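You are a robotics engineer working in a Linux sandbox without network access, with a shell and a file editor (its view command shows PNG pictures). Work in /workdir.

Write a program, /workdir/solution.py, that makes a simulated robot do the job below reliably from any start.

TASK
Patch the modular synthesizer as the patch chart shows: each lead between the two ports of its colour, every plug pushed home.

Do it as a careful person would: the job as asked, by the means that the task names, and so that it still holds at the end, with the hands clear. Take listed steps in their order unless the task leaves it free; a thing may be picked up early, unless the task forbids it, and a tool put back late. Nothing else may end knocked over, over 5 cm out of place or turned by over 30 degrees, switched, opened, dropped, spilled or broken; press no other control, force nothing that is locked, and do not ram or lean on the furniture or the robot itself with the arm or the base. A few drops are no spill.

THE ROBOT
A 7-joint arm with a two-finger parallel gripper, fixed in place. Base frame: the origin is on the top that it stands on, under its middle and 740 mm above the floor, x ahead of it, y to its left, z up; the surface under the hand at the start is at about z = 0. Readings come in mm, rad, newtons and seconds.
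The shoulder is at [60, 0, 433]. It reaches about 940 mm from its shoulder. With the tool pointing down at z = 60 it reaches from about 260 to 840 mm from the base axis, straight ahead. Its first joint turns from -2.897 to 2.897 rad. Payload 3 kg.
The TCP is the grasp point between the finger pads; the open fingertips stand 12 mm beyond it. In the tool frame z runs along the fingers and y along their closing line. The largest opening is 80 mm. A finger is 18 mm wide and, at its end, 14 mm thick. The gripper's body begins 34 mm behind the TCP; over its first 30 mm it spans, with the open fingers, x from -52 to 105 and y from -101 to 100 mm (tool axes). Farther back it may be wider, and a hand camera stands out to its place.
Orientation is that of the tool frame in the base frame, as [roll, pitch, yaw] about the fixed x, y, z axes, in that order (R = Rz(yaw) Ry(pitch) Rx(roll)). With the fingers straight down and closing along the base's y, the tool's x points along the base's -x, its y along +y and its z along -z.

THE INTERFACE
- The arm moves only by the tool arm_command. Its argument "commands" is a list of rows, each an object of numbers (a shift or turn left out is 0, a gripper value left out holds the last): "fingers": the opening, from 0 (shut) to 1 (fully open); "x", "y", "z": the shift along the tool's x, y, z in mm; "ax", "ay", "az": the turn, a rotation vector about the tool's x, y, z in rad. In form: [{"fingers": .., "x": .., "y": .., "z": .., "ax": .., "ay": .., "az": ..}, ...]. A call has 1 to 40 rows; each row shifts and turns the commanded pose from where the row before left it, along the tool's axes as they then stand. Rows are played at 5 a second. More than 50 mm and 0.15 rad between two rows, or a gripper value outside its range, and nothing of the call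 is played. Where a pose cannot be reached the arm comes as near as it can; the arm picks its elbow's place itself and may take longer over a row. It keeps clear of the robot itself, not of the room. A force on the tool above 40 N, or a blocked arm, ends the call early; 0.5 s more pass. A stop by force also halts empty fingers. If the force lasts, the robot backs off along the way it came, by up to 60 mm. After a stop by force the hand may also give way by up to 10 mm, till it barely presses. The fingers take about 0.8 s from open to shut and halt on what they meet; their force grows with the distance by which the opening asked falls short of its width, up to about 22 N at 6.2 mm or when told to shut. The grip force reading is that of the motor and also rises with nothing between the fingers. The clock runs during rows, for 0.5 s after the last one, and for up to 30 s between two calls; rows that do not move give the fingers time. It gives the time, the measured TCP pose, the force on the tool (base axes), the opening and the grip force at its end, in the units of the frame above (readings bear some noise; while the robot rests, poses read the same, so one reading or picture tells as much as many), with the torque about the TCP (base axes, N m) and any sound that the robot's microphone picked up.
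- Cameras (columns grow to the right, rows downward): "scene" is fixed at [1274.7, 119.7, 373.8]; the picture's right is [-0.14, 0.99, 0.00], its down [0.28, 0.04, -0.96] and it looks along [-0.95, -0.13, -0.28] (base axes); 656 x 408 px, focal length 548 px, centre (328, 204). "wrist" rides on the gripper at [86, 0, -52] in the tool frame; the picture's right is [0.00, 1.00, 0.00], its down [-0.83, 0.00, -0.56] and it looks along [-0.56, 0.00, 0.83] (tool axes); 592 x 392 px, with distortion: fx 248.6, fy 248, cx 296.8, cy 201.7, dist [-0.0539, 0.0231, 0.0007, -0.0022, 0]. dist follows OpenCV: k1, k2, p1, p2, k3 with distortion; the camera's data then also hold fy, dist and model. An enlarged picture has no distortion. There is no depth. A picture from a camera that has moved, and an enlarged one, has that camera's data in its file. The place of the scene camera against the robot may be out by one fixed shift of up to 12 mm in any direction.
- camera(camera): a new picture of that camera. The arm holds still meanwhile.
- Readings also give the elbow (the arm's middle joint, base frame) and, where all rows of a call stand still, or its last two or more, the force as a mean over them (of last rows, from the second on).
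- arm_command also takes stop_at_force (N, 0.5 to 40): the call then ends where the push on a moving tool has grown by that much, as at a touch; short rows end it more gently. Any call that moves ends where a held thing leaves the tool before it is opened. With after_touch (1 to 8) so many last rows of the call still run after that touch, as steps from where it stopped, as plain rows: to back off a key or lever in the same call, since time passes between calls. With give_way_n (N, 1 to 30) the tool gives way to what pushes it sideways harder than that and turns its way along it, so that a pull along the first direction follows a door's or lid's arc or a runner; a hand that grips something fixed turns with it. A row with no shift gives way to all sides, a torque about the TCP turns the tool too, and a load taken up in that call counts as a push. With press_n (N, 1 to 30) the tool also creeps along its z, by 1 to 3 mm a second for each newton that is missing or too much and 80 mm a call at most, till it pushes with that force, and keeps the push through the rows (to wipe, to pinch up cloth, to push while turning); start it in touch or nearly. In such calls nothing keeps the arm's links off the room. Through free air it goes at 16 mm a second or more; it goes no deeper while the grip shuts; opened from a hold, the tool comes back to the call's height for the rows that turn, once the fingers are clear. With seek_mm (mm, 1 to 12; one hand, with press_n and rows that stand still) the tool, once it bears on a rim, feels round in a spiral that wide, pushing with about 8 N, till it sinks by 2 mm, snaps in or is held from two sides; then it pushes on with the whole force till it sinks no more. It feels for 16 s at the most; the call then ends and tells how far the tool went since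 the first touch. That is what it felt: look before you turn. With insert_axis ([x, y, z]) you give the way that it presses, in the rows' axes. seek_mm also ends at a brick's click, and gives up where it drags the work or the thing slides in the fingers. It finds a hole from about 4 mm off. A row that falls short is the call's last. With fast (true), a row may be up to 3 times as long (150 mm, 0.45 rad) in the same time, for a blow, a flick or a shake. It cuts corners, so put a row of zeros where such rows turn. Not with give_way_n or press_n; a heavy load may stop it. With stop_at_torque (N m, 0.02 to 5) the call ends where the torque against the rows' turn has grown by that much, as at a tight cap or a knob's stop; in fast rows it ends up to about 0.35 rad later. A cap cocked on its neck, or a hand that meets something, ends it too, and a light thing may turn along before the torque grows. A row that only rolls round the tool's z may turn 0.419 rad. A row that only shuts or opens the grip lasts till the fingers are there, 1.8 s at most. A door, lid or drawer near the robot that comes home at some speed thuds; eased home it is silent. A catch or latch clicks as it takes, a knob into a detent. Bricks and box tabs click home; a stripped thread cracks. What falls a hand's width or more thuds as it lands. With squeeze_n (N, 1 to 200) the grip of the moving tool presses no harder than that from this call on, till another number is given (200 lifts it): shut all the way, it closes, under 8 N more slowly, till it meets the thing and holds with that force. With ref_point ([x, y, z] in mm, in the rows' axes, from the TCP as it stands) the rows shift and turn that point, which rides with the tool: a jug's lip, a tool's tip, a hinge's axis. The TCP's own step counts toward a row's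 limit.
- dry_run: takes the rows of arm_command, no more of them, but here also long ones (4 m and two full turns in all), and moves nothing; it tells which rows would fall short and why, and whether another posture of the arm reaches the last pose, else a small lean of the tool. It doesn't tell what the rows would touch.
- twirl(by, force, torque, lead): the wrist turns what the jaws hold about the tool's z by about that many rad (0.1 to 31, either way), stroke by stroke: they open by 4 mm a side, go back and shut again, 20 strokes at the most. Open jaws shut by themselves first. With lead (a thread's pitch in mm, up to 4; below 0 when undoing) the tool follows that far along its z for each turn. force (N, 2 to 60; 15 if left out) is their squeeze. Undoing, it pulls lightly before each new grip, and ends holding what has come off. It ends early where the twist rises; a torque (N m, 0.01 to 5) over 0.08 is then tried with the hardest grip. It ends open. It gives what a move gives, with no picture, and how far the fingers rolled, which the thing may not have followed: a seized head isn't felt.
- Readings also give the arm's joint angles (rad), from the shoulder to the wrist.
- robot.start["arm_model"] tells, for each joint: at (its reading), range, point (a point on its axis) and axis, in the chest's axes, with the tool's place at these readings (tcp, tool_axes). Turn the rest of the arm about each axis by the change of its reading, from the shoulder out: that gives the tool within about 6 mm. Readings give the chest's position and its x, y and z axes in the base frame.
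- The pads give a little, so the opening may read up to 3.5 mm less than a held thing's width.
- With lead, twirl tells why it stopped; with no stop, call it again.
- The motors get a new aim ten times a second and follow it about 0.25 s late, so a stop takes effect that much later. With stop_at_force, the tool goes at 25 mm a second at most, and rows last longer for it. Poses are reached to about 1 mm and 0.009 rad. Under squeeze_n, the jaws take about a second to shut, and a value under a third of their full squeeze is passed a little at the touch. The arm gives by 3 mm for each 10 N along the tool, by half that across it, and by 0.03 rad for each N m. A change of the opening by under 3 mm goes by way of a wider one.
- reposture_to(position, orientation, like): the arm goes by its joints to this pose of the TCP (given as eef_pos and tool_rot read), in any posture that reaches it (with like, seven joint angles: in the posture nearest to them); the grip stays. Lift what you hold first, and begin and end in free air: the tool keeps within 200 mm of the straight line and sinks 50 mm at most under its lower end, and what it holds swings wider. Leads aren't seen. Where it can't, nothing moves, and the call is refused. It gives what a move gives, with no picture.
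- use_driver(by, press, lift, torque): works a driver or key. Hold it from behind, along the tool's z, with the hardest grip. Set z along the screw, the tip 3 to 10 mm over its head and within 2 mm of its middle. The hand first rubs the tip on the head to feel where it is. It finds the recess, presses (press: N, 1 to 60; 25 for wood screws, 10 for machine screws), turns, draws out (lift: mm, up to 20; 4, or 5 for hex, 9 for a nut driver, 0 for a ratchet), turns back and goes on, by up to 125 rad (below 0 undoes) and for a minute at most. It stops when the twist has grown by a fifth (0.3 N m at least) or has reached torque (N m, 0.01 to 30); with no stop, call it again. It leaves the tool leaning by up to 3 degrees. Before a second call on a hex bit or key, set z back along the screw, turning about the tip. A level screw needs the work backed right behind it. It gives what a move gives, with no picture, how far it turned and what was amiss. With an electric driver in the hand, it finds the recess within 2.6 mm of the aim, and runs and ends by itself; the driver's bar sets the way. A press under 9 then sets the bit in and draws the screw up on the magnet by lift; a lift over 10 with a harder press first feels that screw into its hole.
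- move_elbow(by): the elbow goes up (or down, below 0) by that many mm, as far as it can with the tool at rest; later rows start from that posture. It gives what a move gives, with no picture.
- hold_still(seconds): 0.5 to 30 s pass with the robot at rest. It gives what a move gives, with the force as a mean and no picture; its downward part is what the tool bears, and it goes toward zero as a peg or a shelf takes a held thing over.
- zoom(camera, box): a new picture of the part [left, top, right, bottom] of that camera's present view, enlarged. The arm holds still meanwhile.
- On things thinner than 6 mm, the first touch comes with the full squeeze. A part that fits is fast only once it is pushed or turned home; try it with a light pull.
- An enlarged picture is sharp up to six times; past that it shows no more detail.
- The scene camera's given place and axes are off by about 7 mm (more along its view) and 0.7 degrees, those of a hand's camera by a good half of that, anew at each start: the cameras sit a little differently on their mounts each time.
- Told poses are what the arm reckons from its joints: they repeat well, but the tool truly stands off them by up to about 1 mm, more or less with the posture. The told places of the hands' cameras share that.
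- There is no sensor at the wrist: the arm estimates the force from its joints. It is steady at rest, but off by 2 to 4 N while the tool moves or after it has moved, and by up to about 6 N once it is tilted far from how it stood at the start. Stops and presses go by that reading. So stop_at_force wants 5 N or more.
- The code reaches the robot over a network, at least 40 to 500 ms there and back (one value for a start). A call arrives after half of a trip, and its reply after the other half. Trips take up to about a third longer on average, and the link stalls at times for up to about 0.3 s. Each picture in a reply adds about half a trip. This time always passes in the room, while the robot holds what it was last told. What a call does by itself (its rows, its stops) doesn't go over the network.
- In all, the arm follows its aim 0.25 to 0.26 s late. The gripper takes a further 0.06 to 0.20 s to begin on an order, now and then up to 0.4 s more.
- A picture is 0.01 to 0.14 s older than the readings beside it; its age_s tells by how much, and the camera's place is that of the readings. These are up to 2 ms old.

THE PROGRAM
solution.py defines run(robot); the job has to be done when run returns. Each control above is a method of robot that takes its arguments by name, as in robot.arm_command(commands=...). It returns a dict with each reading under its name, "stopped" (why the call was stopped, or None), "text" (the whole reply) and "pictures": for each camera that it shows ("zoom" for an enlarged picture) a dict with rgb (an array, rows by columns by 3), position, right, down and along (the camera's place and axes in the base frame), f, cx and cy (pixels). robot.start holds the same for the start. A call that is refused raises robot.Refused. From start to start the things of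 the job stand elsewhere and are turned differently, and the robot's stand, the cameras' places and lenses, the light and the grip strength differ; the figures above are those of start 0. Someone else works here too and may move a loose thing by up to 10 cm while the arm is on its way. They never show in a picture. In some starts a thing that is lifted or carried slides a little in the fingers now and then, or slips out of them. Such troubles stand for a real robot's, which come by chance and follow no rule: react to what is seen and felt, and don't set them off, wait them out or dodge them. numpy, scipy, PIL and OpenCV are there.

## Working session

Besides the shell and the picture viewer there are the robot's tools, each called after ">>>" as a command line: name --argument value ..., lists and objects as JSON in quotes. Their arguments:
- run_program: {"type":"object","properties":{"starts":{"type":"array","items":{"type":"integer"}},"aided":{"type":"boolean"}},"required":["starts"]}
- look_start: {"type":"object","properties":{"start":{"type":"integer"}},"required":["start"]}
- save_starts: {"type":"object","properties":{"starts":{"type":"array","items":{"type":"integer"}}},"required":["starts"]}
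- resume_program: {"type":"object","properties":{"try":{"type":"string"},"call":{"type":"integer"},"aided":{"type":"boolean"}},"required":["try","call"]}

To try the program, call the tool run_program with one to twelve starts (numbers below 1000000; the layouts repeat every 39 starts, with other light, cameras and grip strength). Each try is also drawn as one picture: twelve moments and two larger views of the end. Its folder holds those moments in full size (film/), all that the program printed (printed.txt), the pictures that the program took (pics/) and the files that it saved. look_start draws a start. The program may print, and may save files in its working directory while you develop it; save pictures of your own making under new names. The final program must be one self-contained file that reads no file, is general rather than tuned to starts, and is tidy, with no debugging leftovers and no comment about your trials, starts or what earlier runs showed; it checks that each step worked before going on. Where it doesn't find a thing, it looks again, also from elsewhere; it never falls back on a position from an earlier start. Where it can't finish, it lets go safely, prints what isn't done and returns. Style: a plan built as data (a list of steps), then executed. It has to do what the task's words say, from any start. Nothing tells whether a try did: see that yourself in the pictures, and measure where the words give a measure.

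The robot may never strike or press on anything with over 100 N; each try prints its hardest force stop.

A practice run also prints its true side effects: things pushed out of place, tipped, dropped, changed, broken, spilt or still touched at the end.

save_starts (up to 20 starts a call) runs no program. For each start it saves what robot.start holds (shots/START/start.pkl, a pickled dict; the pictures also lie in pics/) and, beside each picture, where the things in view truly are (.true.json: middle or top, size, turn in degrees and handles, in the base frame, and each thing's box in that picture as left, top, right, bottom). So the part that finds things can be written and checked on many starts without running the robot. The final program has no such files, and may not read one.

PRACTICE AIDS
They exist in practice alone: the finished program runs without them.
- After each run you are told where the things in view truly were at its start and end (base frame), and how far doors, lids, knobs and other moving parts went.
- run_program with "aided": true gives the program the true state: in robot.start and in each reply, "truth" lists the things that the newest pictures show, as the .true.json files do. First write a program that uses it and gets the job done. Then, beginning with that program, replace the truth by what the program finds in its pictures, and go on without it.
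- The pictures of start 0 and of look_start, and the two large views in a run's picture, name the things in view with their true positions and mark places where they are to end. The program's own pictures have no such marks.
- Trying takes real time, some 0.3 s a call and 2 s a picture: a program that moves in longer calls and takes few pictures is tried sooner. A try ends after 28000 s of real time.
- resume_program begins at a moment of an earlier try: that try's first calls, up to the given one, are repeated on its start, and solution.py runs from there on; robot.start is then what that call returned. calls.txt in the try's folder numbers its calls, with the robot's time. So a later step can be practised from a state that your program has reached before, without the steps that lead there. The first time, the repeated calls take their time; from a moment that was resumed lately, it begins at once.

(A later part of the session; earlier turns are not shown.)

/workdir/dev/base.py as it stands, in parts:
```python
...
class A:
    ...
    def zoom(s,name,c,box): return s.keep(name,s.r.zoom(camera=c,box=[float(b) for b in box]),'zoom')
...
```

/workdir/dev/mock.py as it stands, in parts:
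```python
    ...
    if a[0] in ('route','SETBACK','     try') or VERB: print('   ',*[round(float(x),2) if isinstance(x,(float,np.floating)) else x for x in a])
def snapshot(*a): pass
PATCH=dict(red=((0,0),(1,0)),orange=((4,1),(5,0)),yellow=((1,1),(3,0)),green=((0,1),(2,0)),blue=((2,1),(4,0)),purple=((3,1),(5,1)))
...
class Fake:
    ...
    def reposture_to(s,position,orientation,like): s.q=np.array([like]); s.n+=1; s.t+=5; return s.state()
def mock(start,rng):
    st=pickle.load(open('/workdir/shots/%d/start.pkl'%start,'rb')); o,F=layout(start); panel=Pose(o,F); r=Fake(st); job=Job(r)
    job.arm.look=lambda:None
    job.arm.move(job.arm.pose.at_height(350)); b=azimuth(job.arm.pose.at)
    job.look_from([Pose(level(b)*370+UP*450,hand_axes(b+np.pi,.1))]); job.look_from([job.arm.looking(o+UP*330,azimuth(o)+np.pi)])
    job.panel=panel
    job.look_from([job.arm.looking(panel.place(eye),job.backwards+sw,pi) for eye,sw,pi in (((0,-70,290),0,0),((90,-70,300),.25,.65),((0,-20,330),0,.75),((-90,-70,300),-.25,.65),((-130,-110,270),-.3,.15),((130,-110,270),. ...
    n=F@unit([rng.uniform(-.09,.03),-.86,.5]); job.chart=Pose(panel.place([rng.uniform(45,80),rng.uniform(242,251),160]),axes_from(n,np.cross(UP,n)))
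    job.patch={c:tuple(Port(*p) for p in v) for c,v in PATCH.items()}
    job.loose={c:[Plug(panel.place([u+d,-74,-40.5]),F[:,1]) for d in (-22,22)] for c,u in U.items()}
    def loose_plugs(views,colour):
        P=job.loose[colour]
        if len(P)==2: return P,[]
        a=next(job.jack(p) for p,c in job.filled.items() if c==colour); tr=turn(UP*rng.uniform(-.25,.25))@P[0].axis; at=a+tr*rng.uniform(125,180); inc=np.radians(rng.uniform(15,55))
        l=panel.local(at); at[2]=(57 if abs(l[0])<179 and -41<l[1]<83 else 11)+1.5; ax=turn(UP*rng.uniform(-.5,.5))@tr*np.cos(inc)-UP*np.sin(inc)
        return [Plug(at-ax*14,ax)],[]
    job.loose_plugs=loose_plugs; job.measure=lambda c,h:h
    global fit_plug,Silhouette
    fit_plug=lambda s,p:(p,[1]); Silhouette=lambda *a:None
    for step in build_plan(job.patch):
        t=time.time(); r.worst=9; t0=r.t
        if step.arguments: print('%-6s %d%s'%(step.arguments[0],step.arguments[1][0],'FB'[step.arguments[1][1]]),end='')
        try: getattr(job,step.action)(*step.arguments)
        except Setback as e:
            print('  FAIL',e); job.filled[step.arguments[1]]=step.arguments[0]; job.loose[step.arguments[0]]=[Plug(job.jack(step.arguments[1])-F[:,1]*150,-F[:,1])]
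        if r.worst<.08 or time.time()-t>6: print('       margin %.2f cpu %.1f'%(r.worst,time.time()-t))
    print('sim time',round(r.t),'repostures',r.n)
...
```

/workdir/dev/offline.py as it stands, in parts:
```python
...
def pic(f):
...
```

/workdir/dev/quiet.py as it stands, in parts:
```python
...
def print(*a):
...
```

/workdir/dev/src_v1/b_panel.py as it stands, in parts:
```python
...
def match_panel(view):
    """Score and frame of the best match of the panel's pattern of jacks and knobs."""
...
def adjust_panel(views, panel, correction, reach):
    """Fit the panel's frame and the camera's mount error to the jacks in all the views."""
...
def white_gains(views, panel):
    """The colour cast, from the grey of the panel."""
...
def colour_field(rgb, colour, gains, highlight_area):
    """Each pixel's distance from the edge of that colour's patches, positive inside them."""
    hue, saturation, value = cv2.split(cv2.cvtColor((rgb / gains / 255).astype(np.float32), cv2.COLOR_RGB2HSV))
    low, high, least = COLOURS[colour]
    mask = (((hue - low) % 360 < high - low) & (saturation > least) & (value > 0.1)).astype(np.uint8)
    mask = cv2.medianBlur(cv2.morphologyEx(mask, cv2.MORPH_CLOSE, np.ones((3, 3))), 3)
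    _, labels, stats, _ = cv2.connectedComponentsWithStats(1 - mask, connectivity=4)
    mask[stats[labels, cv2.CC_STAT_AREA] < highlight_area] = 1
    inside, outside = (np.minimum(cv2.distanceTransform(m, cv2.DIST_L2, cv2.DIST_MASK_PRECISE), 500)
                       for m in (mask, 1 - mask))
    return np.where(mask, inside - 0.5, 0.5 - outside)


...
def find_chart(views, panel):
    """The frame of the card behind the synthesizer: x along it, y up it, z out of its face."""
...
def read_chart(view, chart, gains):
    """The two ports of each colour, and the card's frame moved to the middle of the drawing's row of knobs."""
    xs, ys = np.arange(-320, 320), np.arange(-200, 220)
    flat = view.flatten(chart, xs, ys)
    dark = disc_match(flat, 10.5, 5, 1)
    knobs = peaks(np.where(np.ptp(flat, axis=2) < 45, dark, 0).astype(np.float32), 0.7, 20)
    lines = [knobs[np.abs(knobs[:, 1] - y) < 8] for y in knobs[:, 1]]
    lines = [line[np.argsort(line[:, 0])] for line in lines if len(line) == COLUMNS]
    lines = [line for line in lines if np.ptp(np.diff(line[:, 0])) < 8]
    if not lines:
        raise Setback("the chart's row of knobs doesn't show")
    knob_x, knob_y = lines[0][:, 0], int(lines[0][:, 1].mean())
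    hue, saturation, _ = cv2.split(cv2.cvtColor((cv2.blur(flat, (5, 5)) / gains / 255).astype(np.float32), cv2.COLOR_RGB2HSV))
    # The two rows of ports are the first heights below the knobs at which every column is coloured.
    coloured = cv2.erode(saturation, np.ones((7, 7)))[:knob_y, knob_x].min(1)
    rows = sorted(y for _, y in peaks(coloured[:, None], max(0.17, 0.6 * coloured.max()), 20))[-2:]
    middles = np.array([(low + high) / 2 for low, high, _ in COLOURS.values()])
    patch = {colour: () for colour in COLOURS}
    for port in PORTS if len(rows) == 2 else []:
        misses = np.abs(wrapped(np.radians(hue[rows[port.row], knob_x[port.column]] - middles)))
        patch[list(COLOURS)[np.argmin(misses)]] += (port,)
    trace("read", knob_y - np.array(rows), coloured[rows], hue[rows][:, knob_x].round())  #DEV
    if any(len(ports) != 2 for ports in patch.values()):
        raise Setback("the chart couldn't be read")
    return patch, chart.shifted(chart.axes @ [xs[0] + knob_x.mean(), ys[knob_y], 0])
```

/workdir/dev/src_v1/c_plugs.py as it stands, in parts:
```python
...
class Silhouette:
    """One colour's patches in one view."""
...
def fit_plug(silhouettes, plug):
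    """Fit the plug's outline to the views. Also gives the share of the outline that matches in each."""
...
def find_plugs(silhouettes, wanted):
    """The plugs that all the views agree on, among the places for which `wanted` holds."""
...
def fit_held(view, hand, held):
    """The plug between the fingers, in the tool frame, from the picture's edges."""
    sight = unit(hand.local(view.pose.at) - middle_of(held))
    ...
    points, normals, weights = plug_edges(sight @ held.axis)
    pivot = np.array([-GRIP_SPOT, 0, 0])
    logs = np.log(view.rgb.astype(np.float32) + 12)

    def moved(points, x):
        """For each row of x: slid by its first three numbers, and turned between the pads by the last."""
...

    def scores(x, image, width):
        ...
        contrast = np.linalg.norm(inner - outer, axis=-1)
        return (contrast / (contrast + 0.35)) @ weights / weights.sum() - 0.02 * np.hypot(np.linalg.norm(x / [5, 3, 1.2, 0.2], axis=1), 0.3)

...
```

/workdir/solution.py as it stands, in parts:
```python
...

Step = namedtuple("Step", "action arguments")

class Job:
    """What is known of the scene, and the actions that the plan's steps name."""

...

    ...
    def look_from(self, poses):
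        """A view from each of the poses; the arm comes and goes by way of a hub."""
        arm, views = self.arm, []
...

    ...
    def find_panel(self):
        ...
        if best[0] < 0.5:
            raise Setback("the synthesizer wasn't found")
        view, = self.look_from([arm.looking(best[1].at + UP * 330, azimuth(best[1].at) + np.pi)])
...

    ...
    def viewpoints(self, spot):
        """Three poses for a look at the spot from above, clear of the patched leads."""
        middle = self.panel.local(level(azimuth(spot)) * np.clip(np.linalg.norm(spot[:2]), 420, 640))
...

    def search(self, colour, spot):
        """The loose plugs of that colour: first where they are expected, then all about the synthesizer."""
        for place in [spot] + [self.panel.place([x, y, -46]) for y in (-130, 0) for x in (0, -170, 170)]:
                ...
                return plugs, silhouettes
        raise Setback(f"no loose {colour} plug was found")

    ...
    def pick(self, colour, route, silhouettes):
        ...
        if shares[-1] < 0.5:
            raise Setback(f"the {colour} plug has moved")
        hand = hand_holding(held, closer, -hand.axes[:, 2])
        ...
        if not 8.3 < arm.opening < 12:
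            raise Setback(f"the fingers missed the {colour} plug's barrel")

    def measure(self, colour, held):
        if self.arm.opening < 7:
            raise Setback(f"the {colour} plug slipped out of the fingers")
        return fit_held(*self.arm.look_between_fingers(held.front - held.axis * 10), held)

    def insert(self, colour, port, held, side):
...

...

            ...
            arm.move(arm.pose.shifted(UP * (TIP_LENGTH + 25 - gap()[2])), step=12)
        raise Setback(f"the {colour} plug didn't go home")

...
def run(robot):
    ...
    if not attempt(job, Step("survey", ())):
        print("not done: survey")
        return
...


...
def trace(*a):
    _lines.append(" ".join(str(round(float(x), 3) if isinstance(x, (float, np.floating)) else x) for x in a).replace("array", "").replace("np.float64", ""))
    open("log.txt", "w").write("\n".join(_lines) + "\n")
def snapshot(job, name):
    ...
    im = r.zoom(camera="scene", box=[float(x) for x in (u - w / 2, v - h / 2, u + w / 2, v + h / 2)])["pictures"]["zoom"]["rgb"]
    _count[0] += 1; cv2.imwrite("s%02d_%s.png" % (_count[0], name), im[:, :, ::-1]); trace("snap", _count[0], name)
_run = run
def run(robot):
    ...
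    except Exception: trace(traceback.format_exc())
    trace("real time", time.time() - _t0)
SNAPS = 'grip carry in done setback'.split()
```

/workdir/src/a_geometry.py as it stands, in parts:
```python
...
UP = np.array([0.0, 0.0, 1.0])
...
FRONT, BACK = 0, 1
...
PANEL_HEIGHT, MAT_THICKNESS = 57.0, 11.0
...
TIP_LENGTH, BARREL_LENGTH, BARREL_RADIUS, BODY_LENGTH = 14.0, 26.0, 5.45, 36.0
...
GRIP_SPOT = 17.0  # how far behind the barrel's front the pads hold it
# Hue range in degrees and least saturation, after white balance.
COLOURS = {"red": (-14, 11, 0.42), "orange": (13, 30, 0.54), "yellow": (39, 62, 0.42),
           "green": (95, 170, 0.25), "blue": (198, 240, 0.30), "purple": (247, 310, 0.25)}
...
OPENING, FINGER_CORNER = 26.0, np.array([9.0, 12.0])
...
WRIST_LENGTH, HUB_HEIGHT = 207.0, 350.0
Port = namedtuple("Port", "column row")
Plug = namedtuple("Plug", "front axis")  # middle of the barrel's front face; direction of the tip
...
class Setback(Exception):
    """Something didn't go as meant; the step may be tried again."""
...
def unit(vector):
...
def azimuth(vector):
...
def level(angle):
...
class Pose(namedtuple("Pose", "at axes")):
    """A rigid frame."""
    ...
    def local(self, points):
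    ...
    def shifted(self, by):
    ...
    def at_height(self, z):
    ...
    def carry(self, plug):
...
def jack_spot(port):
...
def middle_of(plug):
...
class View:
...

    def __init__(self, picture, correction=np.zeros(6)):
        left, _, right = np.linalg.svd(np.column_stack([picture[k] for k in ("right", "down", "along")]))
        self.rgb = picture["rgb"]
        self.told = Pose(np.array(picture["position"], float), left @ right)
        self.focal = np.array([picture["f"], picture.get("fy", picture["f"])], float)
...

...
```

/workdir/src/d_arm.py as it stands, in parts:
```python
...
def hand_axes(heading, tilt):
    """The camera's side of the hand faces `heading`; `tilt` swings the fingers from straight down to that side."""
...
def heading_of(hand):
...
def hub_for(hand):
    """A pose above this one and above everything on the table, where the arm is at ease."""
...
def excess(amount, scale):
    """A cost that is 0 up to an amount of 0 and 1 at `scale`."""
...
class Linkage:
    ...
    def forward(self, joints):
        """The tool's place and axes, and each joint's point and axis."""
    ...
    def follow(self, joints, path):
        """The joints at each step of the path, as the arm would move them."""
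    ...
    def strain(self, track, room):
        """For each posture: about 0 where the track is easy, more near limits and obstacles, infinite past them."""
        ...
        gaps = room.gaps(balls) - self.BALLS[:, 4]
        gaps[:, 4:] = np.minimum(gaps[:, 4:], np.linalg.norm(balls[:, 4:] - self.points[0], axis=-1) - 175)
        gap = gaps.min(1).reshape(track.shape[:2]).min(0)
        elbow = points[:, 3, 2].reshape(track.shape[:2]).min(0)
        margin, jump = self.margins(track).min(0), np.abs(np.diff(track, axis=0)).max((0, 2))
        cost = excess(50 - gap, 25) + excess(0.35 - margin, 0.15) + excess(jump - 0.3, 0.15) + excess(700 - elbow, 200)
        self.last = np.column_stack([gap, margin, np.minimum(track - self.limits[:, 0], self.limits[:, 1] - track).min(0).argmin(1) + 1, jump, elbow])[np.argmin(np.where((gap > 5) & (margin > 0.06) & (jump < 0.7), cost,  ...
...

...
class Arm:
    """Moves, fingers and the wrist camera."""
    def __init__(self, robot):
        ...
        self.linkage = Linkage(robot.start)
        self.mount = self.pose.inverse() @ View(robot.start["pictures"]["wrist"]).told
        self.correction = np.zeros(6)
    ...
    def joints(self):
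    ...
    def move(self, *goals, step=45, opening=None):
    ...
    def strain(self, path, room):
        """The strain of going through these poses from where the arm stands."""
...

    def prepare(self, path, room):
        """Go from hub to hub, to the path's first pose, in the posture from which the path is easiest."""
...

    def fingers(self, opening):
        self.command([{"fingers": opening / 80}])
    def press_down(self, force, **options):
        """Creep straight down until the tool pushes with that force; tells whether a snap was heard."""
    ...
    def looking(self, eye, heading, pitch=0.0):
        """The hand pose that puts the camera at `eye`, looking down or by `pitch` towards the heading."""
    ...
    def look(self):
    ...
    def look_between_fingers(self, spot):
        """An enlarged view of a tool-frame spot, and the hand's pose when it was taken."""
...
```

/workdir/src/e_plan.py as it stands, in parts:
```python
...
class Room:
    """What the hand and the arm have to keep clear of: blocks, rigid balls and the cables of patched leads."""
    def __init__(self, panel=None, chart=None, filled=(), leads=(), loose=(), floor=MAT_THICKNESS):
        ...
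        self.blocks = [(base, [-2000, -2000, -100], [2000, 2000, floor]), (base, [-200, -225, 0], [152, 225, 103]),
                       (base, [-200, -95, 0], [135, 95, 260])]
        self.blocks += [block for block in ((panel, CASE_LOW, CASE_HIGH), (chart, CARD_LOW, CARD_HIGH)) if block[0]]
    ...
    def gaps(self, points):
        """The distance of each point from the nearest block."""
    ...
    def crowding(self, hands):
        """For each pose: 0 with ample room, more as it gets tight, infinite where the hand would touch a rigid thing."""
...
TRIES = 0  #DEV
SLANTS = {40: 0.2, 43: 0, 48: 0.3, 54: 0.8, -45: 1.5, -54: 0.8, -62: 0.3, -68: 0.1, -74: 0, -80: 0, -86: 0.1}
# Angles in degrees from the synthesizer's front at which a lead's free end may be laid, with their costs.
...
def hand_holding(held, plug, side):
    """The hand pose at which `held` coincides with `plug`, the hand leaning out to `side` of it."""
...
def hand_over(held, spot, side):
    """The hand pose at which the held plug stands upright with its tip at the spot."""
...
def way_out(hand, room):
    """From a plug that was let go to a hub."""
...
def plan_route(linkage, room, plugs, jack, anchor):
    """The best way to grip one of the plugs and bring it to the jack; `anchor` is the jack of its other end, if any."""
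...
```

View /workdir/runs/015_start0/film.png

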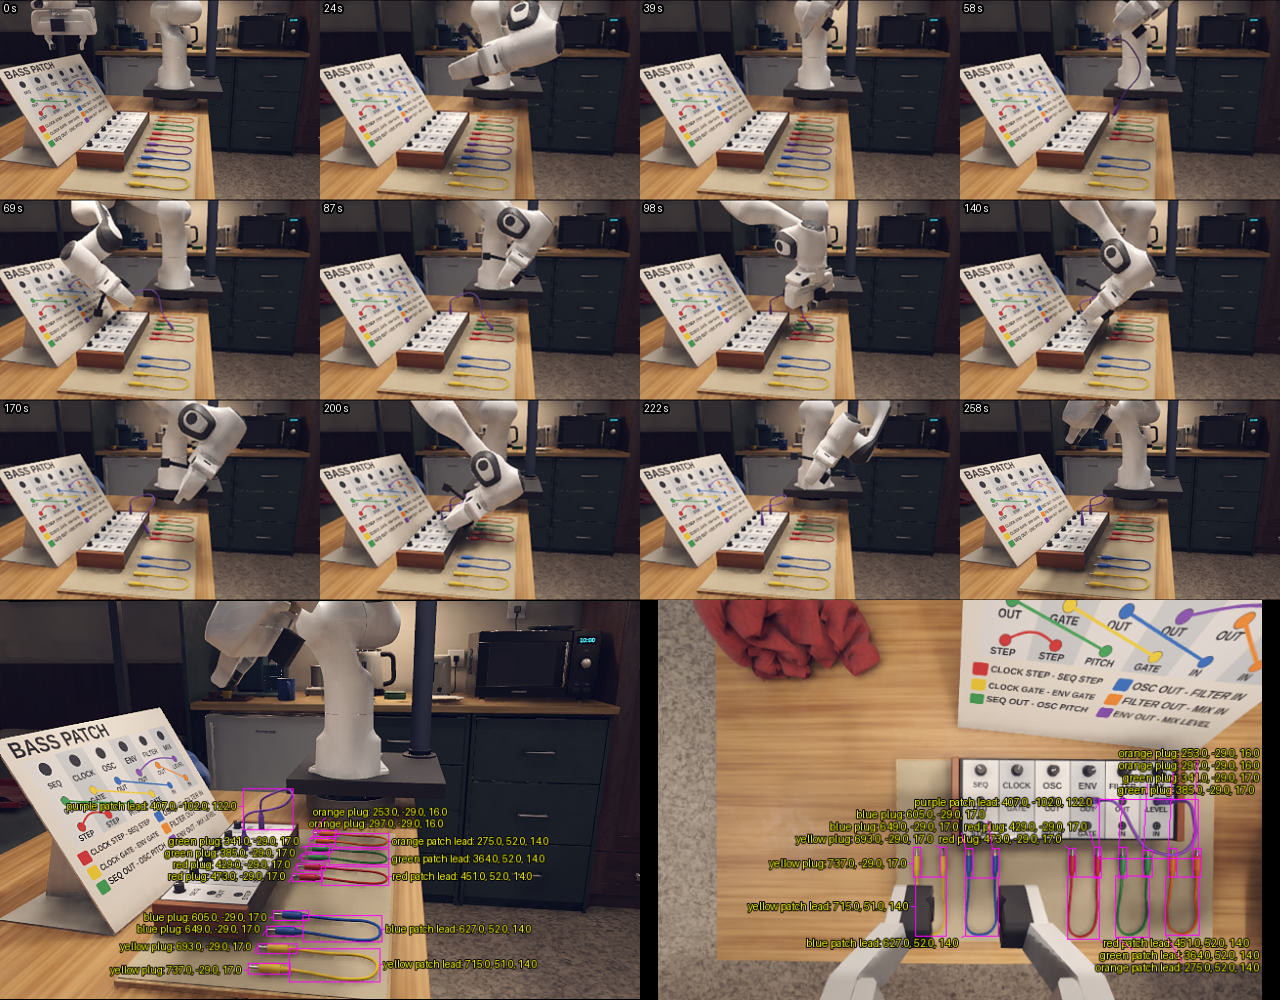

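```bash
cd /workdir && grep -B4 "can't change" runs/015_start6/log.txt | cut -c1-170; grep -h -B1 'reposture' runs/015_start*/log.txt | grep prepare; python3 dev/mock.py 6 10
```

```text
snap 9 grip
grip 9.6 [ 0.88  1.18 -0.07]
  move [302. 100. 350.] 13 miss 1.1 0.005 F 1 [ 1.34 -0.5  -0.55  2.75 -0.69  1.59 -0.38] dq 0.03
  prepare inf 2.998 119.019
SETBACK the arm can't change its posture (it found no way there; nothing moved)
--
snap 12 grip
grip 9.6 [-3.06 -1.1   6.46]
  move [313. 117. 350.] 13 miss 7.4 0.014 F 1 [ 1.63 -0.93 -0.97  2.75 -0.82  1.61 -0.03] dq 0.04
  prepare inf 2.348 75.728
SETBACK the arm can't change its posture (it found no way there; nothing moved)
  prepare inf 6.841 82.214
  prepare 2.55 2.258 18.807
  prepare inf 5.527 6.829
  prepare 1.914 1.885 61.181
  prepare inf 2.035 79.692
  prepare 1.486 1.407 29.191
  prepare 3.18 1.077 47.642
  prepare 2.516 1.34 20.956
  prepare 1.757 0.878 14.041
  prepare inf 2.089 34.869
== start 6
purple 5B    route slant 40 lean 40 cost [2.93 1.26 0.03 0.03] n 16 via [ -43. -169.  168.] 0.0
purple 3B    route slant -62 lean -180 cost [0.3  0.3  0.8  0.17] n 11 via [  46. -107.   89.] 2.0
orange 4B    route slant 43 lean -170 cost [1.78 1.64 8.74 0.94] n 9 via [-205. -104.  213.] 0.0
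orange 5F    route slant -68 lean 150 cost [0.1  1.84 0.51 0.23] n 2 via [-106.  -25.   88.] -39.0
blue   2B    route slant 43 lean 40 cost [1.78 1.28 0.23 0.23] n 10 via [ -43. -169.  167.] 0.0
blue   4F    route slant -68 lean -160 cost [0.1  0.06 0.44 0.16] n 5 via [-39. -63.  88.] 3.0
yellow 1B    route slant 43 lean 40 cost [1.78 1.62 0.4  0.4 ] n 12 via [ -43. -169.  167.] 0.0
yellow 3F    route slant -68 lean -170 cost [0.47 0.04 0.56 0.23] n 3 via [-49. -60.  88.] 4.0
green  0B    route slant 43 lean 30 cost [1.78 0.3  0.58 0.57] n 28 via [ -33. -163.  167.] 0.0
green  2F    route slant -74 lean -180 cost [0.   0.14 0.77 0.49] n 6 via [-54. -76.  87.] -11.0
red    0F    route slant 43 lean 140 cost [1.78 0.69 4.81 1.59] n 42 via [ 126. -192.  167.] 0.0
red    1F    route slant -68 lean -170 cost [0.1  0.06 0.69 0.42] n 8 via [ 31. -76.  88.] 7.0
sim time 505 repostures 10
== start 10
purple 5B    route slant 43 lean 40 cost [1.78 1.13 1.15 0.95] n 38 via [ -43. -169.  167.] 0.0
purple 3B    route slant -62 lean -180 cost [1.46 0.09 0.69 0.23] n 2 via [ 39. -91.  88.] -4.0
orange 4B    route slant 43 lean -170 cost [1.78 1.6  8.3  0.23] n 19 via [-205. -104.  213.] 0.0
orange 5F    route slant 43 lean 160 cost [0.56 0.15 0.53 0.24] n 12 via [-97. -35.  88.] -1.0
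blue   2B    route slant 40 lean 40 cost [2.93 1.65 1.76 0.62] n 14 via [  -6. -154.  168.] -34.0
blue   4F    route slant 43 lean -170 cost [0.   0.23 0.5  0.22] n 6 via [-48. -79.  88.] 6.0
yellow 1B    route slant 40 lean 40 cost [2.93 4.6  2.4  1.16] n 20 via [  -6. -154.  168.] -34.0
yellow 3F    route slant 43 lean -180 cost [0.   0.15 0.44 0.11] n 5 via [-33. -63.  88.] 0.0
green  0B    route slant 43 lean 30 cost [1.78 0.63 6.05 2.07] n 30 via [   5. -154.  167.] -34.0
green  2F    route slant -74 lean -180 cost [0.   0.03 0.68 0.32] n 5 via [-34. -65.  87.] 5.0
red    0F    route slant -74 lean 150 cost [1.74 0.65 5.94 2.72] n 32 via [ 136. -198.  165.] 0.0
red    1F    route slant -74 lean -170 cost [2.09 0.22 0.62 0.28] n 2 via [ 31. -62.  89.] 10.0
sim time 526 repostures 18
```

```bash
cd /workdir && cp -r src dev/src_v2 && python3 - <<'E'
import re
def sub(f,a,b):
    s=open(f).read(); assert s.count(a)==1,(f,a,s.count(a)); open(f,'w').write(s.replace(a,b))
# ---- masks
sub('src/a_geometry.py','"yellow": (39, 62, 0.42)','"yellow": (39, 64, 0.48)')
sub('src/a_geometry.py','"orange": (13, 30, 0.54)','"orange": (13, 29, 0.55)')
sub('src/b_panel.py','''    low, high, least = COLOURS[colour]
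    mask = (((hue - low) % 360 < high - low) & (saturation > least) & (value > 0.1)).astype(np.uint8)
''','''    low, high, least = COLOURS[colour]
    glare = np.clip((rgb[..., 0] - 235.0) / 15, 0, 1)  # where red is clipped, warm colours look paler and yellower
    mask = (((hue - 5 * glare - low) % 360 < high - low) & (saturation + 0.12 * glare > least) & (value > 0.1)).astype(np.uint8)
''')
# ---- in-hand priors
sub('src/c_plugs.py','''    pivot = np.array([-GRIP_SPOT, 0, 0])
''','''    pivot = np.array([-GRIP_SPOT, 0, 0])
    # A shift towards the camera barely shows, so it has to be well borne out.
    leeway = np.array([4, 1.2, 1.2, 0.1] if held.axis[0] > 0 else [0.6, 3, 1.2, 0.1])
''')
sub('src/c_plugs.py','x / [5, 3, 1.2, 0.2]','x / leeway')
# ---- arm
sub('src/d_arm.py','''        gaps[:, 4:] = np.minimum(gaps[:, 4:], np.linalg.norm(balls[:, 4:] - self.points[0], axis=-1) - 175)
''','''        for side in (-75, 75):  # the shoulder's housing
            housing = self.points[0] + side * directions[:, None, 1]
            gaps[:, 3:] = np.minimum(gaps[:, 3:], np.linalg.norm(balls[:, 3:] - housing, axis=-1) - self.BALLS[3:, 4] - 80)
''')
sub('src/d_arm.py','excess(700 - elbow, 200)','excess(700 - elbow, 130)')
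s=open('src/d_arm.py').read()
a=s.index('    def prepare(self'); b=s.index('    def fingers(self')
s=s[:a]+'''    def back_along(self, path):
        """Go back to the path's first pose from wherever on it the hand is."""
        nearest = np.argmin([np.linalg.norm(pose.at - self.pose.at) for pose in path])
        self.move(*path[nearest::-1], step=20)

    def reposture(self, pose, like):
        """Go to the pose by the joints; tells whether the robot found a way."""
        try:
            self.state = self.robot.reposture_to(position=pose.at.tolist(), like=like.tolist(),
                                                 orientation=Rotation.from_matrix(pose.axes).as_euler("xyz").tolist())
        except self.robot.Refused:
            trace("  refused", self.joints[0], like)  #DEV
            return False
        trace("  reposture", like, self.joints[0] - like, self.state["stopped"], self.pose.at - pose.at)  #DEV
        if self.state["stopped"]:
            raise Setback(f"a move was stopped ({self.state['stopped']})")
        return True

    def enter(self, path, room):
        """Go to the path's first pose in the posture from which the path is easiest; tells whether that could be done."""
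        linkage, hub = self.linkage, path[0]
        postures = linkage.postures(hub)
        track = self.joints + np.linspace(0, 1, 31)[:, None, None] * (postures - self.joints)
        places = linkage.forward(track.reshape(-1, 7))[0].reshape(31, -1, 3)
        stray = np.linalg.norm(places - np.linspace(self.pose.at, hub.at, 31)[:, None], axis=-1).max(0)
        costs = linkage.strain(linkage.follow(postures, path), room) + linkage.strain(track, room) / 4 + 0.7 + (stray / 120) ** 2
        straight = self.strain(path, room)
        trace("  prepare", straight, costs.min(initial=np.inf), stray[np.argmin(costs)] if len(costs) else 0)  #DEV
        if any(self.reposture(hub, postures[k]) for k in np.argsort(costs)[:4] if costs[k] < min(straight, costs.min() + 3)):
            return True
        if np.isfinite(straight):
            self.move(hub)
        return np.isfinite(straight)

    def prepare(self, path, room):
        """Go from hub to hub, to the path's first pose; failing that, by way of upright poses."""
        if self.enter(path, room):
            return
        for hub in (self.pose, path[0]):
            upright = hub_for(Pose(hub.at, hand_axes(heading_of(hub), 0)))
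            if self.enter([upright, *path], room) or self.enter([upright, upright], room):
                if self.enter(path, room):
                    return
        raise Setback("the way ahead is out of reach")

'''+s[b:]
open('src/d_arm.py','w').write(s)
# ---- planner
sub('src/e_plan.py','(base, [-200, -95, 0], [135, 95, 260])]','(base, [-200, -95, 0], [135, 95, 260]), (base, [-150, 150, 0], [-65, 235, 1500])]')
sub('src/e_plan.py','/ 2.25','/ 3.5')
sub('src/e_plan.py','SLANTS = {40: 0.2, 43: 0, 48: 0.3, 54: 0.8, -45: 1.5, -54: 0.8, -62: 0.3, -68: 0.1, -74: 0, -80: 0, -86: 0.1}',
 'SLANTS = {36: 0.4, 40: 0.1, 43: 0, 48: 0.1, 54: 0.4, 60: 1, -45: 6, -54: 5.5, -62: 5.2, -72: 5, -84: 5}')
E
cat > src/f_job.py <<'E'
# ---------------------------------------------------------------- the job

Step = namedtuple("Step", "action arguments")


class Job:
    """What is known of the scene, and the actions that the plan's steps name."""

    def __init__(self, robot):
        self.arm = Arm(robot)
        self.panel = self.chart = self.gains = None
        self.patch = {}    # colour -> its two ports
        self.filled = {}   # port -> colour
        self.loose = {}    # colour -> loose plugs as last seen

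    def jack(self, port):
        return self.panel.place(jack_spot(port))

    @property
    def backwards(self):
        return azimuth(self.panel.axes[:, 1])

    @property
    def table(self):
        return self.panel.at[2] - PANEL_HEIGHT if self.panel else 0.0

    def room(self, but=None):
        leads = [ports for ports in self.patch.values() if all(port in self.filled for port in ports)]
        loose = [plug for colour, plugs in self.loose.items() if colour != but for plug in plugs]
        bottoms = [min(plug.front[2], middle_of(plug)[2]) - BARREL_RADIUS for plug in self.loose.get(but, [])]
        off_mat = bottoms and max(bottoms) < self.table + MAT_THICKNESS / 2
        return Room(self.panel, self.chart, self.filled, leads, loose, self.table + (0 if off_mat else MAT_THICKNESS))

    def look_from(self, poses):
        """A view from each of the poses; the arm comes and goes by way of a hub."""
        arm, views = self.arm, []
        first, last = (pose if pose.at[2] > HUB_HEIGHT else hub_for(pose) for pose in (poses[0], poses[-1]))
        arm.prepare([first, *poses, last], self.room())
        for pose in poses:
            arm.move(pose, opening=0)
            views.append(arm.look())
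        arm.move(last)
        return views

    # -- survey

    def find_panel(self):
        arm = self.arm
        arm.move(arm.pose.at_height(max(arm.pose.at[2], HUB_HEIGHT)), opening=0)
        facing, best = azimuth(arm.pose.at), (0.0, None)
        for offset in np.radians([0, -45, 45, -90, 90]):
            bearing = np.clip(facing + offset, -2.4, 2.4)
            view, = self.look_from([Pose(level(bearing) * 370 + UP * 450, hand_axes(bearing + np.pi, 0.1))])
            best = max(best, match_panel(view), key=lambda match: match[0])
            trace("match", best[0], best[1] and best[1].at)  #DEV
            if best[0] > 0.66:
                break
        if best[0] < 0.5:
            raise Setback("the synthesizer wasn't found")
        view, = self.look_from([arm.looking(best[1].at + UP * 330, azimuth(best[1].at) + np.pi)])
        score, panel = match_panel(view)
        trace("match", score, panel and panel.at)  #DEV
        if score < 0.55:
            raise Setback("the synthesizer wasn't found")
        self.panel = panel
        return view

    def survey(self):
        arm = self.arm
        views = [self.find_panel()]
        views += self.look_from([arm.looking(self.panel.place(eye), self.backwards + swing, pitch) for eye, swing, pitch in (
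            ((0, -70, 290), 0, 0), ((90, -70, 300), 0.25, 0.65), ((0, -20, 330), 0, 0.75), ((-90, -70, 300), -0.25, 0.65),
            ((-130, -110, 270), -0.3, 0.15), ((130, -110, 270), 0.3, 0.15))])
        for reach in (14, 4):
            self.panel, arm.correction = adjust_panel(views, self.panel, arm.correction, reach)
        self.gains = white_gains(views[:2], self.panel)
        face, readings = find_chart(views[2:5], self.panel), []
        for view in views[2:5]:
            with contextlib.suppress(Setback):
                readings.append(read_chart(view, face, self.gains))
        if not readings or any(patch != readings[0][0] for patch, _ in readings):
            raise Setback("the chart couldn't be read")
        self.patch, self.chart = readings[0]
        for colour in self.patch:
            self.loose[colour] = self.loose_plugs([views[1]] + views[5:], colour)[0]
            trace(colour, [self.panel.local(p.front) for p in self.loose[colour]])  #DEV

    # -- finding loose plugs

    def loose_plugs(self, views, colour):
        taken = [self.jack(port) + UP * 18 for port, owner in self.filled.items() if owner == colour]
        bare = Room(self.panel, self.chart, floor=self.table)

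        def wanted(points):
            free = [np.linalg.norm(points - spot, axis=-1) > 22 for spot in taken]
            return np.all([bare.gaps(points) > 2.5, points[..., 2] < self.panel.at[2] + 90,
                           self.chart.local(points)[..., 2] > 10] + free, axis=0)

        silhouettes = [Silhouette(view, colour, self.gains) for view in views]
        return [plug for plug in find_plugs(silhouettes, wanted) if wanted(middle_of(plug))], silhouettes

    def viewpoints(self, spot):
        """Three poses for a look at the spot from above, clear of the patched leads."""
        middle = self.panel.local(level(azimuth(spot)) * np.clip(np.linalg.norm(spot[:2]), 420, 640))
        height = 200 if middle[1] < -70 else 270
        first = 85 if self.panel.local(self.arm.pose.at)[0] > middle[0] else -85
        return [self.arm.looking(self.panel.place([middle[0] + aside, min(middle[1], 0) + ahead, height + up]), self.backwards)
                for aside, ahead, up in ((first, 10, 0), (0, -55, 35), (-first, 10, 0))]

    def search(self, colour):
        """The loose plugs of that colour: first where they are expected, then all about the synthesizer."""
        places = [self.panel.place([x, y, 0]) for y in (-130, 0) for x in (0, -170, 170)]
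        if self.loose[colour]:
            expected = np.mean([middle_of(plug) for plug in self.loose[colour]], axis=0)
            places = [expected] + sorted(places, key=lambda place: np.linalg.norm(place - expected))
        for place in places:
            plugs, silhouettes = self.loose_plugs(self.look_from(self.viewpoints(place)), colour)
            if plugs:
                self.loose[colour] = plugs
                return plugs, silhouettes
        raise Setback(f"no loose {colour} plug was found")

    # -- one plug

    def pick(self, colour, route, silhouettes):
        arm, (_, plug, hand, held) = self.arm, route.grip
        arm.move(*route.descent[1:-1], opening=OPENING)
        closer, shares = fit_plug(silhouettes + [Silhouette(arm.look(), colour, self.gains)], plug)
        trace("pick", colour, self.panel.local(plug.front), plug.axis @ self.panel.axes, "refit", closer.front - plug.front, shares, "held", held.front)  #DEV
        if shares[-1] < 0.5:
            raise Setback(f"the {colour} plug has moved")
        hand = hand_holding(held, closer, -hand.axes[:, 2])
        arm.move(hand.shifted(unit(arm.pose.at - hand.at) * 14), step=25)
        arm.move(hand, step=8)
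        snapshot(self, "grip")  #DEV
        arm.fingers(0)
        trace("grip", arm.opening, arm.pose.at - hand.at)  #DEV
        if not 8.3 < arm.opening < 12:
            raise Setback(f"the fingers missed the {colour} plug's barrel")

    def measure(self, colour, held):
        if self.arm.opening < 7:
            raise Setback(f"the {colour} plug slipped out of the fingers")
        return fit_held(*self.arm.look_between_fingers(held.front - held.axis * 10), held)

    def push_home(self, colour, jack, nominal, side, rise):
        """Take a new, unstrained grip of a plug that stands `rise` above home, and push; tells whether it is home."""
        arm = self.arm
        arm.fingers(BARREL_RADIUS * 2 + 7)
        arm.move(hand_over(nominal, jack + UP * (rise - TIP_LENGTH), side), step=8)
        arm.fingers(0)
        snapped = arm.press_down(22)
        rise = (arm.pose.place(self.measure(colour, nominal).front) - jack)[2]
        trace("regrip", rise, snapped)  #DEV
        return snapped or rise < 0.8

    def insert(self, colour, jack, nominal, side, room):
        """Feel for the jack; further tries aim nearer and farther, the way that the camera judges worst."""
        arm = self.arm
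        for offset in (0, 0, 5, -5, 9, -9):
            held = self.measure(colour, nominal)
            aim = jack + side * offset
            if not np.isfinite(room.crowding([hand_over(held, aim - UP * 5, side)])[0]):
                raise Setback(f"the {colour} plug has slid too far in the fingers")
            arm.move(hand_over(held, aim + UP * 10, side), step=12)
            arm.move(hand_over(held, aim + UP * 2.5, side), step=8)
            snapshot(self, "aim")  #DEV
            before = arm.pose.place(held.front) - jack  #DEV
            snapped = arm.press_down(15, seek_mm=4.5)
            rise = (arm.pose.place(held.front) - jack)[2]
            trace("seek", before @ self.panel.axes, (arm.pose.place(held.front) - jack) @ self.panel.axes, snapped)  #DEV
            if snapped and rise < 2.5:
                return
            if rise < 7.5:
                if arm.press_down(24) or self.push_home(colour, jack, nominal, side, max(rise, 0)):
                    return
            arm.move(arm.pose.shifted(UP * (TIP_LENGTH + 25 - rise)), step=12)
        raise Setback(f"the {colour} plug didn't go home")

    def put_back(self, route, room, carried):
        """Take a plug that is still in the fingers back to where it lay."""
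        arm = self.arm
        arm.fingers(0)
        if arm.opening < 2:
            return
        if route.lift and carried:
            arm.back_along(route.carry)
            arm.prepare(route.lift[::-1], room)
        arm.back_along([route.grip.hand.shifted(UP * 4)] + (route.lift or route.carry))

    def plug_in(self, colour, port):
        arm, jack = self.arm, self.jack(port)
        other = next(p for p in self.patch[colour] if p != port)
        anchor = self.jack(other) if other in self.filled else None
        plugs, silhouettes = self.search(colour)
        room = self.room(but=colour)
        route = plan_route(arm.linkage, room, plugs, jack, anchor)
        arm.prepare(route.descent + (route.lift or route.carry + route.leaving), room)
        self.pick(colour, route, silhouettes)
        carried = False
        try:
            if route.lift:
                arm.move(*route.lift, step=30)
                arm.prepare(route.carry + route.leaving, room)
                carried = True
                arm.move(route.carry[1], step=25)
            snapshot(self, "carry")  #DEV
            arm.move(*route.carry[2 if route.lift else 0:], step=18)
            self.insert(colour, jack, route.grip.held, route.side, room)
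        except Setback as setback:  #DEV
            trace("TROUBLE", setback)  #DEV
            snapshot(self, "setback")  #DEV
            self.put_back(route, room, carried)  #DEV
            raise  #DEV
        except Setback:
            self.put_back(route, room, carried)
            raise
        self.filled[port] = colour
        trail = unit((route.carry[-4].at - route.side * 55 - jack) * [1, 1, 0])
        self.loose[colour] = [Plug(jack + trail * 150 - UP * 30, trail)] if anchor is None else []
        snapshot(self, "in")  #DEV
        self.withdraw()
        snapshot(self, "done")  #DEV

    def withdraw(self):
        """Let go and rise to a hub."""
        arm = self.arm
        arm.fingers(OPENING)
        if self.chart and arm.pose.at[2] < HUB_HEIGHT - 20:
            leaving = way_out(arm.pose, self.room())
            arm.move(leaving[0], step=15)
            arm.move(*leaving[1:], step=35)

    def inspect(self):
        self.look_from([self.arm.looking(self.panel.place(eye), self.backwards + swing, pitch) for eye, swing, pitch in (
            ((110, -130, 200), 0.3, 0.55), ((0, -150, 170), 0, 0.7), ((-110, -130, 200), -0.3, 0.55), ((0, -20, 280), 0, 0))])


def build_plan(patch):
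    """Work from right to left, each lead's back-row plug first, and put no plug before a jack that is still to be filled."""
    plan = []
    for colour, ports in sorted(patch.items(), key=lambda item: (-item[1][1].column, -item[1][0].column)):
        ports = sorted(ports, key=lambda port: (-port.row, -abs(jack_spot(port)[0])))
        in_the_way = [Port(port.column, FRONT) for port in ports if port.row == BACK]
        place = next((k for k, step in enumerate(plan) if step.arguments[1] in in_the_way), len(plan))
        plan[place:place] = [Step("plug_in", (colour, port)) for port in ports]
    return plan + [Step("inspect", ())]


def attempt(job, step, tries=3):
    for _ in range(tries):
        try:
            checkpoint(job, step)  #DEV
            return getattr(job, step.action)(*step.arguments) or True
        except Setback as setback:
            trace("SETBACK", setback)  #DEV
            snapshot(job, "setback")  #DEV
            with contextlib.suppress(Setback):
                job.withdraw()
    return False


def run(robot):
    job = Job(robot)
    if not attempt(job, Step("survey", ())):
        print("not done: survey")
        return
    for step in build_plan(job.patch):
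        if not attempt(job, step):
            print("not done:", step)
            break


E
cat > dev/hooks.py <<'E'
# ---- development hooks
import time, traceback, pickle, os
np.set_printoptions(precision=2, suppress=True, linewidth=200)
_lines = []; _count = [0]; _t0 = time.time(); _calls = [0]
def trace(*a):
    _lines.append(" ".join(str(round(float(x), 3) if isinstance(x, (float, np.floating)) else x) for x in a).replace("array", "").replace("np.float64", ""))
    open("log.txt", "w").write("\n".join(_lines) + "\n")
def snapshot(job, name):
    if name not in SNAPS or job.panel is None: return
    r = job.arm.robot; pic = r.start["pictures"]["scene"]; P = job.panel.place([0, -50, 20]); d = P - pic["position"]; H, W = pic["rgb"].shape[:2]
    z = d @ pic["along"]; u = pic["cx"] + pic["f"] * (d @ pic["right"]) / z; v = pic["cy"] + pic["f"] * (d @ pic["down"]) / z
    w = min(W, 520 * pic["f"] / z); h = w * H / W; u = np.clip(u, w / 2, W - w / 2); v = np.clip(v, h / 2, H - h / 2)
    im = r.zoom(camera="scene", box=[float(x) for x in (u - w / 2, v - h / 2, u + w / 2, v + h / 2)])["pictures"]["zoom"]["rgb"]
    _count[0] += 1; cv2.imwrite("s%02d_%s.png" % (_count[0], name), im[:, :, ::-1]); trace("snap", _count[0], name)
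def _plain(x):
    if isinstance(x, dict): return {_plain(k): _plain(v) for k, v in x.items()}
    if isinstance(x, (Pose, Plug, Port)): return (type(x).__name__, tuple(x))
    if isinstance(x, (list, tuple)): return type(x)(_plain(v) for v in x)
    return x
def _rich(x):
    if isinstance(x, dict): return {_rich(k): _rich(v) for k, v in x.items()}
    if isinstance(x, tuple) and len(x) == 2 and isinstance(x[0], str) and x[0] in ("Pose", "Plug", "Port"): return globals()[x[0]](*x[1])
    if isinstance(x, (list, tuple)): return type(x)(_rich(v) for v in x)
    return x
def checkpoint(job, step):
    trace("STEP", step.action, *[a if isinstance(a, str) else "%d%s" % (a[0], "FB"[a[1]]) if isinstance(a, Port) else a for a in step.arguments], job.arm.state["clock"], "call", _calls[0])
    state = {k: v for k, v in vars(job).items() if k != "arm"}
    pickle.dump(dict(job=_plain(state), correction=job.arm.correction, state={k: v for k, v in job.arm.state.items() if k != "pictures"}), open("state%04d.pkl" % _calls[0], "wb"))
class Counting:
    def __init__(self, robot, start): self._r, self.start, self.Refused = robot, start, robot.Refused
    def __getattr__(self, name):
        def call(**k):
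            try: reply = getattr(self._r, name)(**k)
            finally: _calls[0] += 1
            if "heard" in reply["text"] and "press_n" not in k: trace("HEARD", [l for l in reply["text"].split("\n") if "heard" in l])
            return reply
        return call
_run, _Job = run, Job
def run(robot):
    global Job
    try:
        if RESUME:
            folder, call = RESUME; saved = pickle.load(open("/workdir/runs/%s/state%04d.pkl" % (folder, call), "rb")); _calls[0] = call
            start = pickle.load(open("/workdir/runs/%s/start.pkl" % folder, "rb"))
            def Job(r):
                job = _Job(r); vars(job).update(_rich(saved["job"])); job.arm.correction = saved["correction"]; job.arm.state = saved["state"]
                job.survey = lambda: None
                return job
        else: start = robot.start
        pickle.dump(dict(start), open("start.pkl", "wb"))
        _run(Counting(robot, start))
    except Exception: trace(traceback.format_exc())
    trace("real time", time.time() - _t0)
E
cat > dev/build.sh <<'E'
#!/bin/bash
# dev/build.sh dev "snap names" [run_folder call] | final
cd /workdir
if [ "$1" = final ]; then cat src/[a-z]_*.py | grep -v '#DEV$' > solution.py
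else cat src/[a-z]_*.py dev/hooks.py > solution.py; echo "SNAPS = '$2'.split()" >> solution.py
 if [ -n "$3" ]; then echo "RESUME = ('$3', $4)" >> solution.py; else echo "RESUME = None" >> solution.py; fi; fi
python3 -c "import ast;ast.parse(open('solution.py').read())" && wc -l solution.py
E
sed -i 's/^def snapshot(\*a): pass/def snapshot(*a): pass\ndef checkpoint(*a): pass/' dev/mock.py
python3 dev/mock.py 6 10 13
```

```text
== start 6
orange 4B    route slant 40 lean 40 cost [2.83 1.52 0.13 0.14] n 9 via [ -43. -169.  168.] 0.0
purple 5B    route slant 43 lean 40 cost [1.78 6.02 0.09 0.09] n 21 via [ -43. -169.  167.] 0.0
purple 3B    route slant -54 lean 170 cost [5.89 0.02 0.84 0.31] n 28 via [  39. -107.   89.] -3.0
orange 5F    route slant -72 lean 170 cost [6.29 0.1  2.29 0.55] n 21 via [-34. -80.  88.] -7.0
blue   2B    route slant 43 lean 40 cost [1.78 2.12 0.54 0.54] n 8 via [ -43. -169.  167.] 0.0
blue   4F    route slant -72 lean -170 cost [5.   0.11 0.82 0.54] n 14 via [-44. -65.  88.] 8.0
yellow 1B    route slant 43 lean 40 cost [1.78 3.17 0.94 0.95] n 14 via [ -43. -169.  167.] 0.0
yellow 3F    route slant -62 lean -170 cost [5.51 0.04 1.09 0.38] n 13 via [-50. -60.  89.] 4.0
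green  0B    route slant 43 lean 30 cost [1.78 0.55 1.36 1.36] n 18 via [ -33. -163.  167.] 0.0
green  2F    route slant -72 lean -180 cost [5.   0.14 1.34 1.05] n 16 via [-54. -76.  88.] -11.0
red    0F    route slant 43 lean 140 cost [1.78 1.01 6.51 3.26] n 32 via [ 126. -192.  167.] 0.0
red    1F    route slant 43 lean -180 cost [0.09 0.24 3.17 2.89] n 7 via [ 25. -77.  88.] 7.0
sim time 506 repostures 9
== start 10
orange 4B    route slant 43 lean -40 cost [1.78 2.75 2.48 2.  ] n 20 via [  64. -202.  167.] -34.0
purple 5B    route slant 43 lean -40 cost [1.78 0.59 4.51 3.42] n 20 via [  64. -202.  167.] -34.0
purple 3B  FAIL no way was found to grip the plug and bring it to its jack
orange 5F    route slant 43 lean -160 cost [0.   0.21 1.33 1.06] n 7 via [ -1. -73.  88.] 8.0
blue   2B    route slant 43 lean 160 cost [ 1.78  1.41 12.27  0.73] n 16 via [ 146. -204.  167.] 0.0
blue   4F    route slant 43 lean 170 cost [5.53 5.01 2.32 0.39] n 3 via [ -19. -133.   88.] 36.0
yellow 1B    route slant 43 lean 160 cost [ 1.78  5.61 13.45  2.  ] n 32 via [ 146. -204.  167.] 0.0
       margin 0.07 cpu 1.7
yellow 3F  FAIL no way was found to grip the plug and bring it to its jack
green  0B    route slant -54 lean 50 cost [11.85  2.58  2.74  0.63] n 16 via [  75. -135.  166.] -34.0
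green  2F    route slant -62 lean 170 cost [5.88 0.14 1.06 0.33] n 6 via [-21. -52.  89.] 9.0
red    0F  FAIL no way was found to grip the plug and bring it to its jack
red    1F    route slant 54 lean -180 cost [0.5  0.15 1.96 0.16] n 6 via [-10. -90.  89.] 5.0
sim time 453 repostures 20
== start 13
orange 4B  FAIL no way was found to grip the plug and bring it to its jack
purple 5B  FAIL a pose is out of reach
purple 3B    route slant -54 lean -180 cost [6.04 0.02 0.83 0.35] n 9 via [ 48. -85.  89.] -0.0
orange 5F    route slant -62 lean 150 cost [5.2  0.   0.72 0.46] n 9 via [-61. -84.  89.] 2.0
blue   2B    route slant 40 lean 40 cost [2.83 4.43 0.63 0.62] n 10 via [ -43. -169.  168.] 0.0
blue   4F    route slant -62 lean 170 cost [5.2  0.38 0.81 0.48] n 20 via [-59. -62.  89.] 18.0
yellow 1B    route slant 43 lean 40 cost [1.78 4.11 1.23 1.2 ] n 14 via [ -43. -169.  167.] 0.0
yellow 3F    route slant -72 lean -180 cost [5.   0.05 1.32 0.95] n 12 via [-64. -72.  88.] 7.0
green  0B    route slant 43 lean 20 cost [1.78 0.74 1.84 1.88] n 18 via [ -23. -158.  167.] 0.0
green  2F    route slant -72 lean -180 cost [5.   0.21 1.64 1.36] n 16 via [-60. -70.  88.] 13.0
red    0F    route slant 43 lean 140 cost [ 1.78  1.12 10.67  7.57] n 48 via [ 126. -192.  167.] 0.0
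       margin 0.05 cpu 0.9
red    1F    route slant -54 lean -180 cost [5.5  0.15 1.22 0.93] n 12 via [ 28. -79.  89.] 11.0
sim time 437 repostures 10
```

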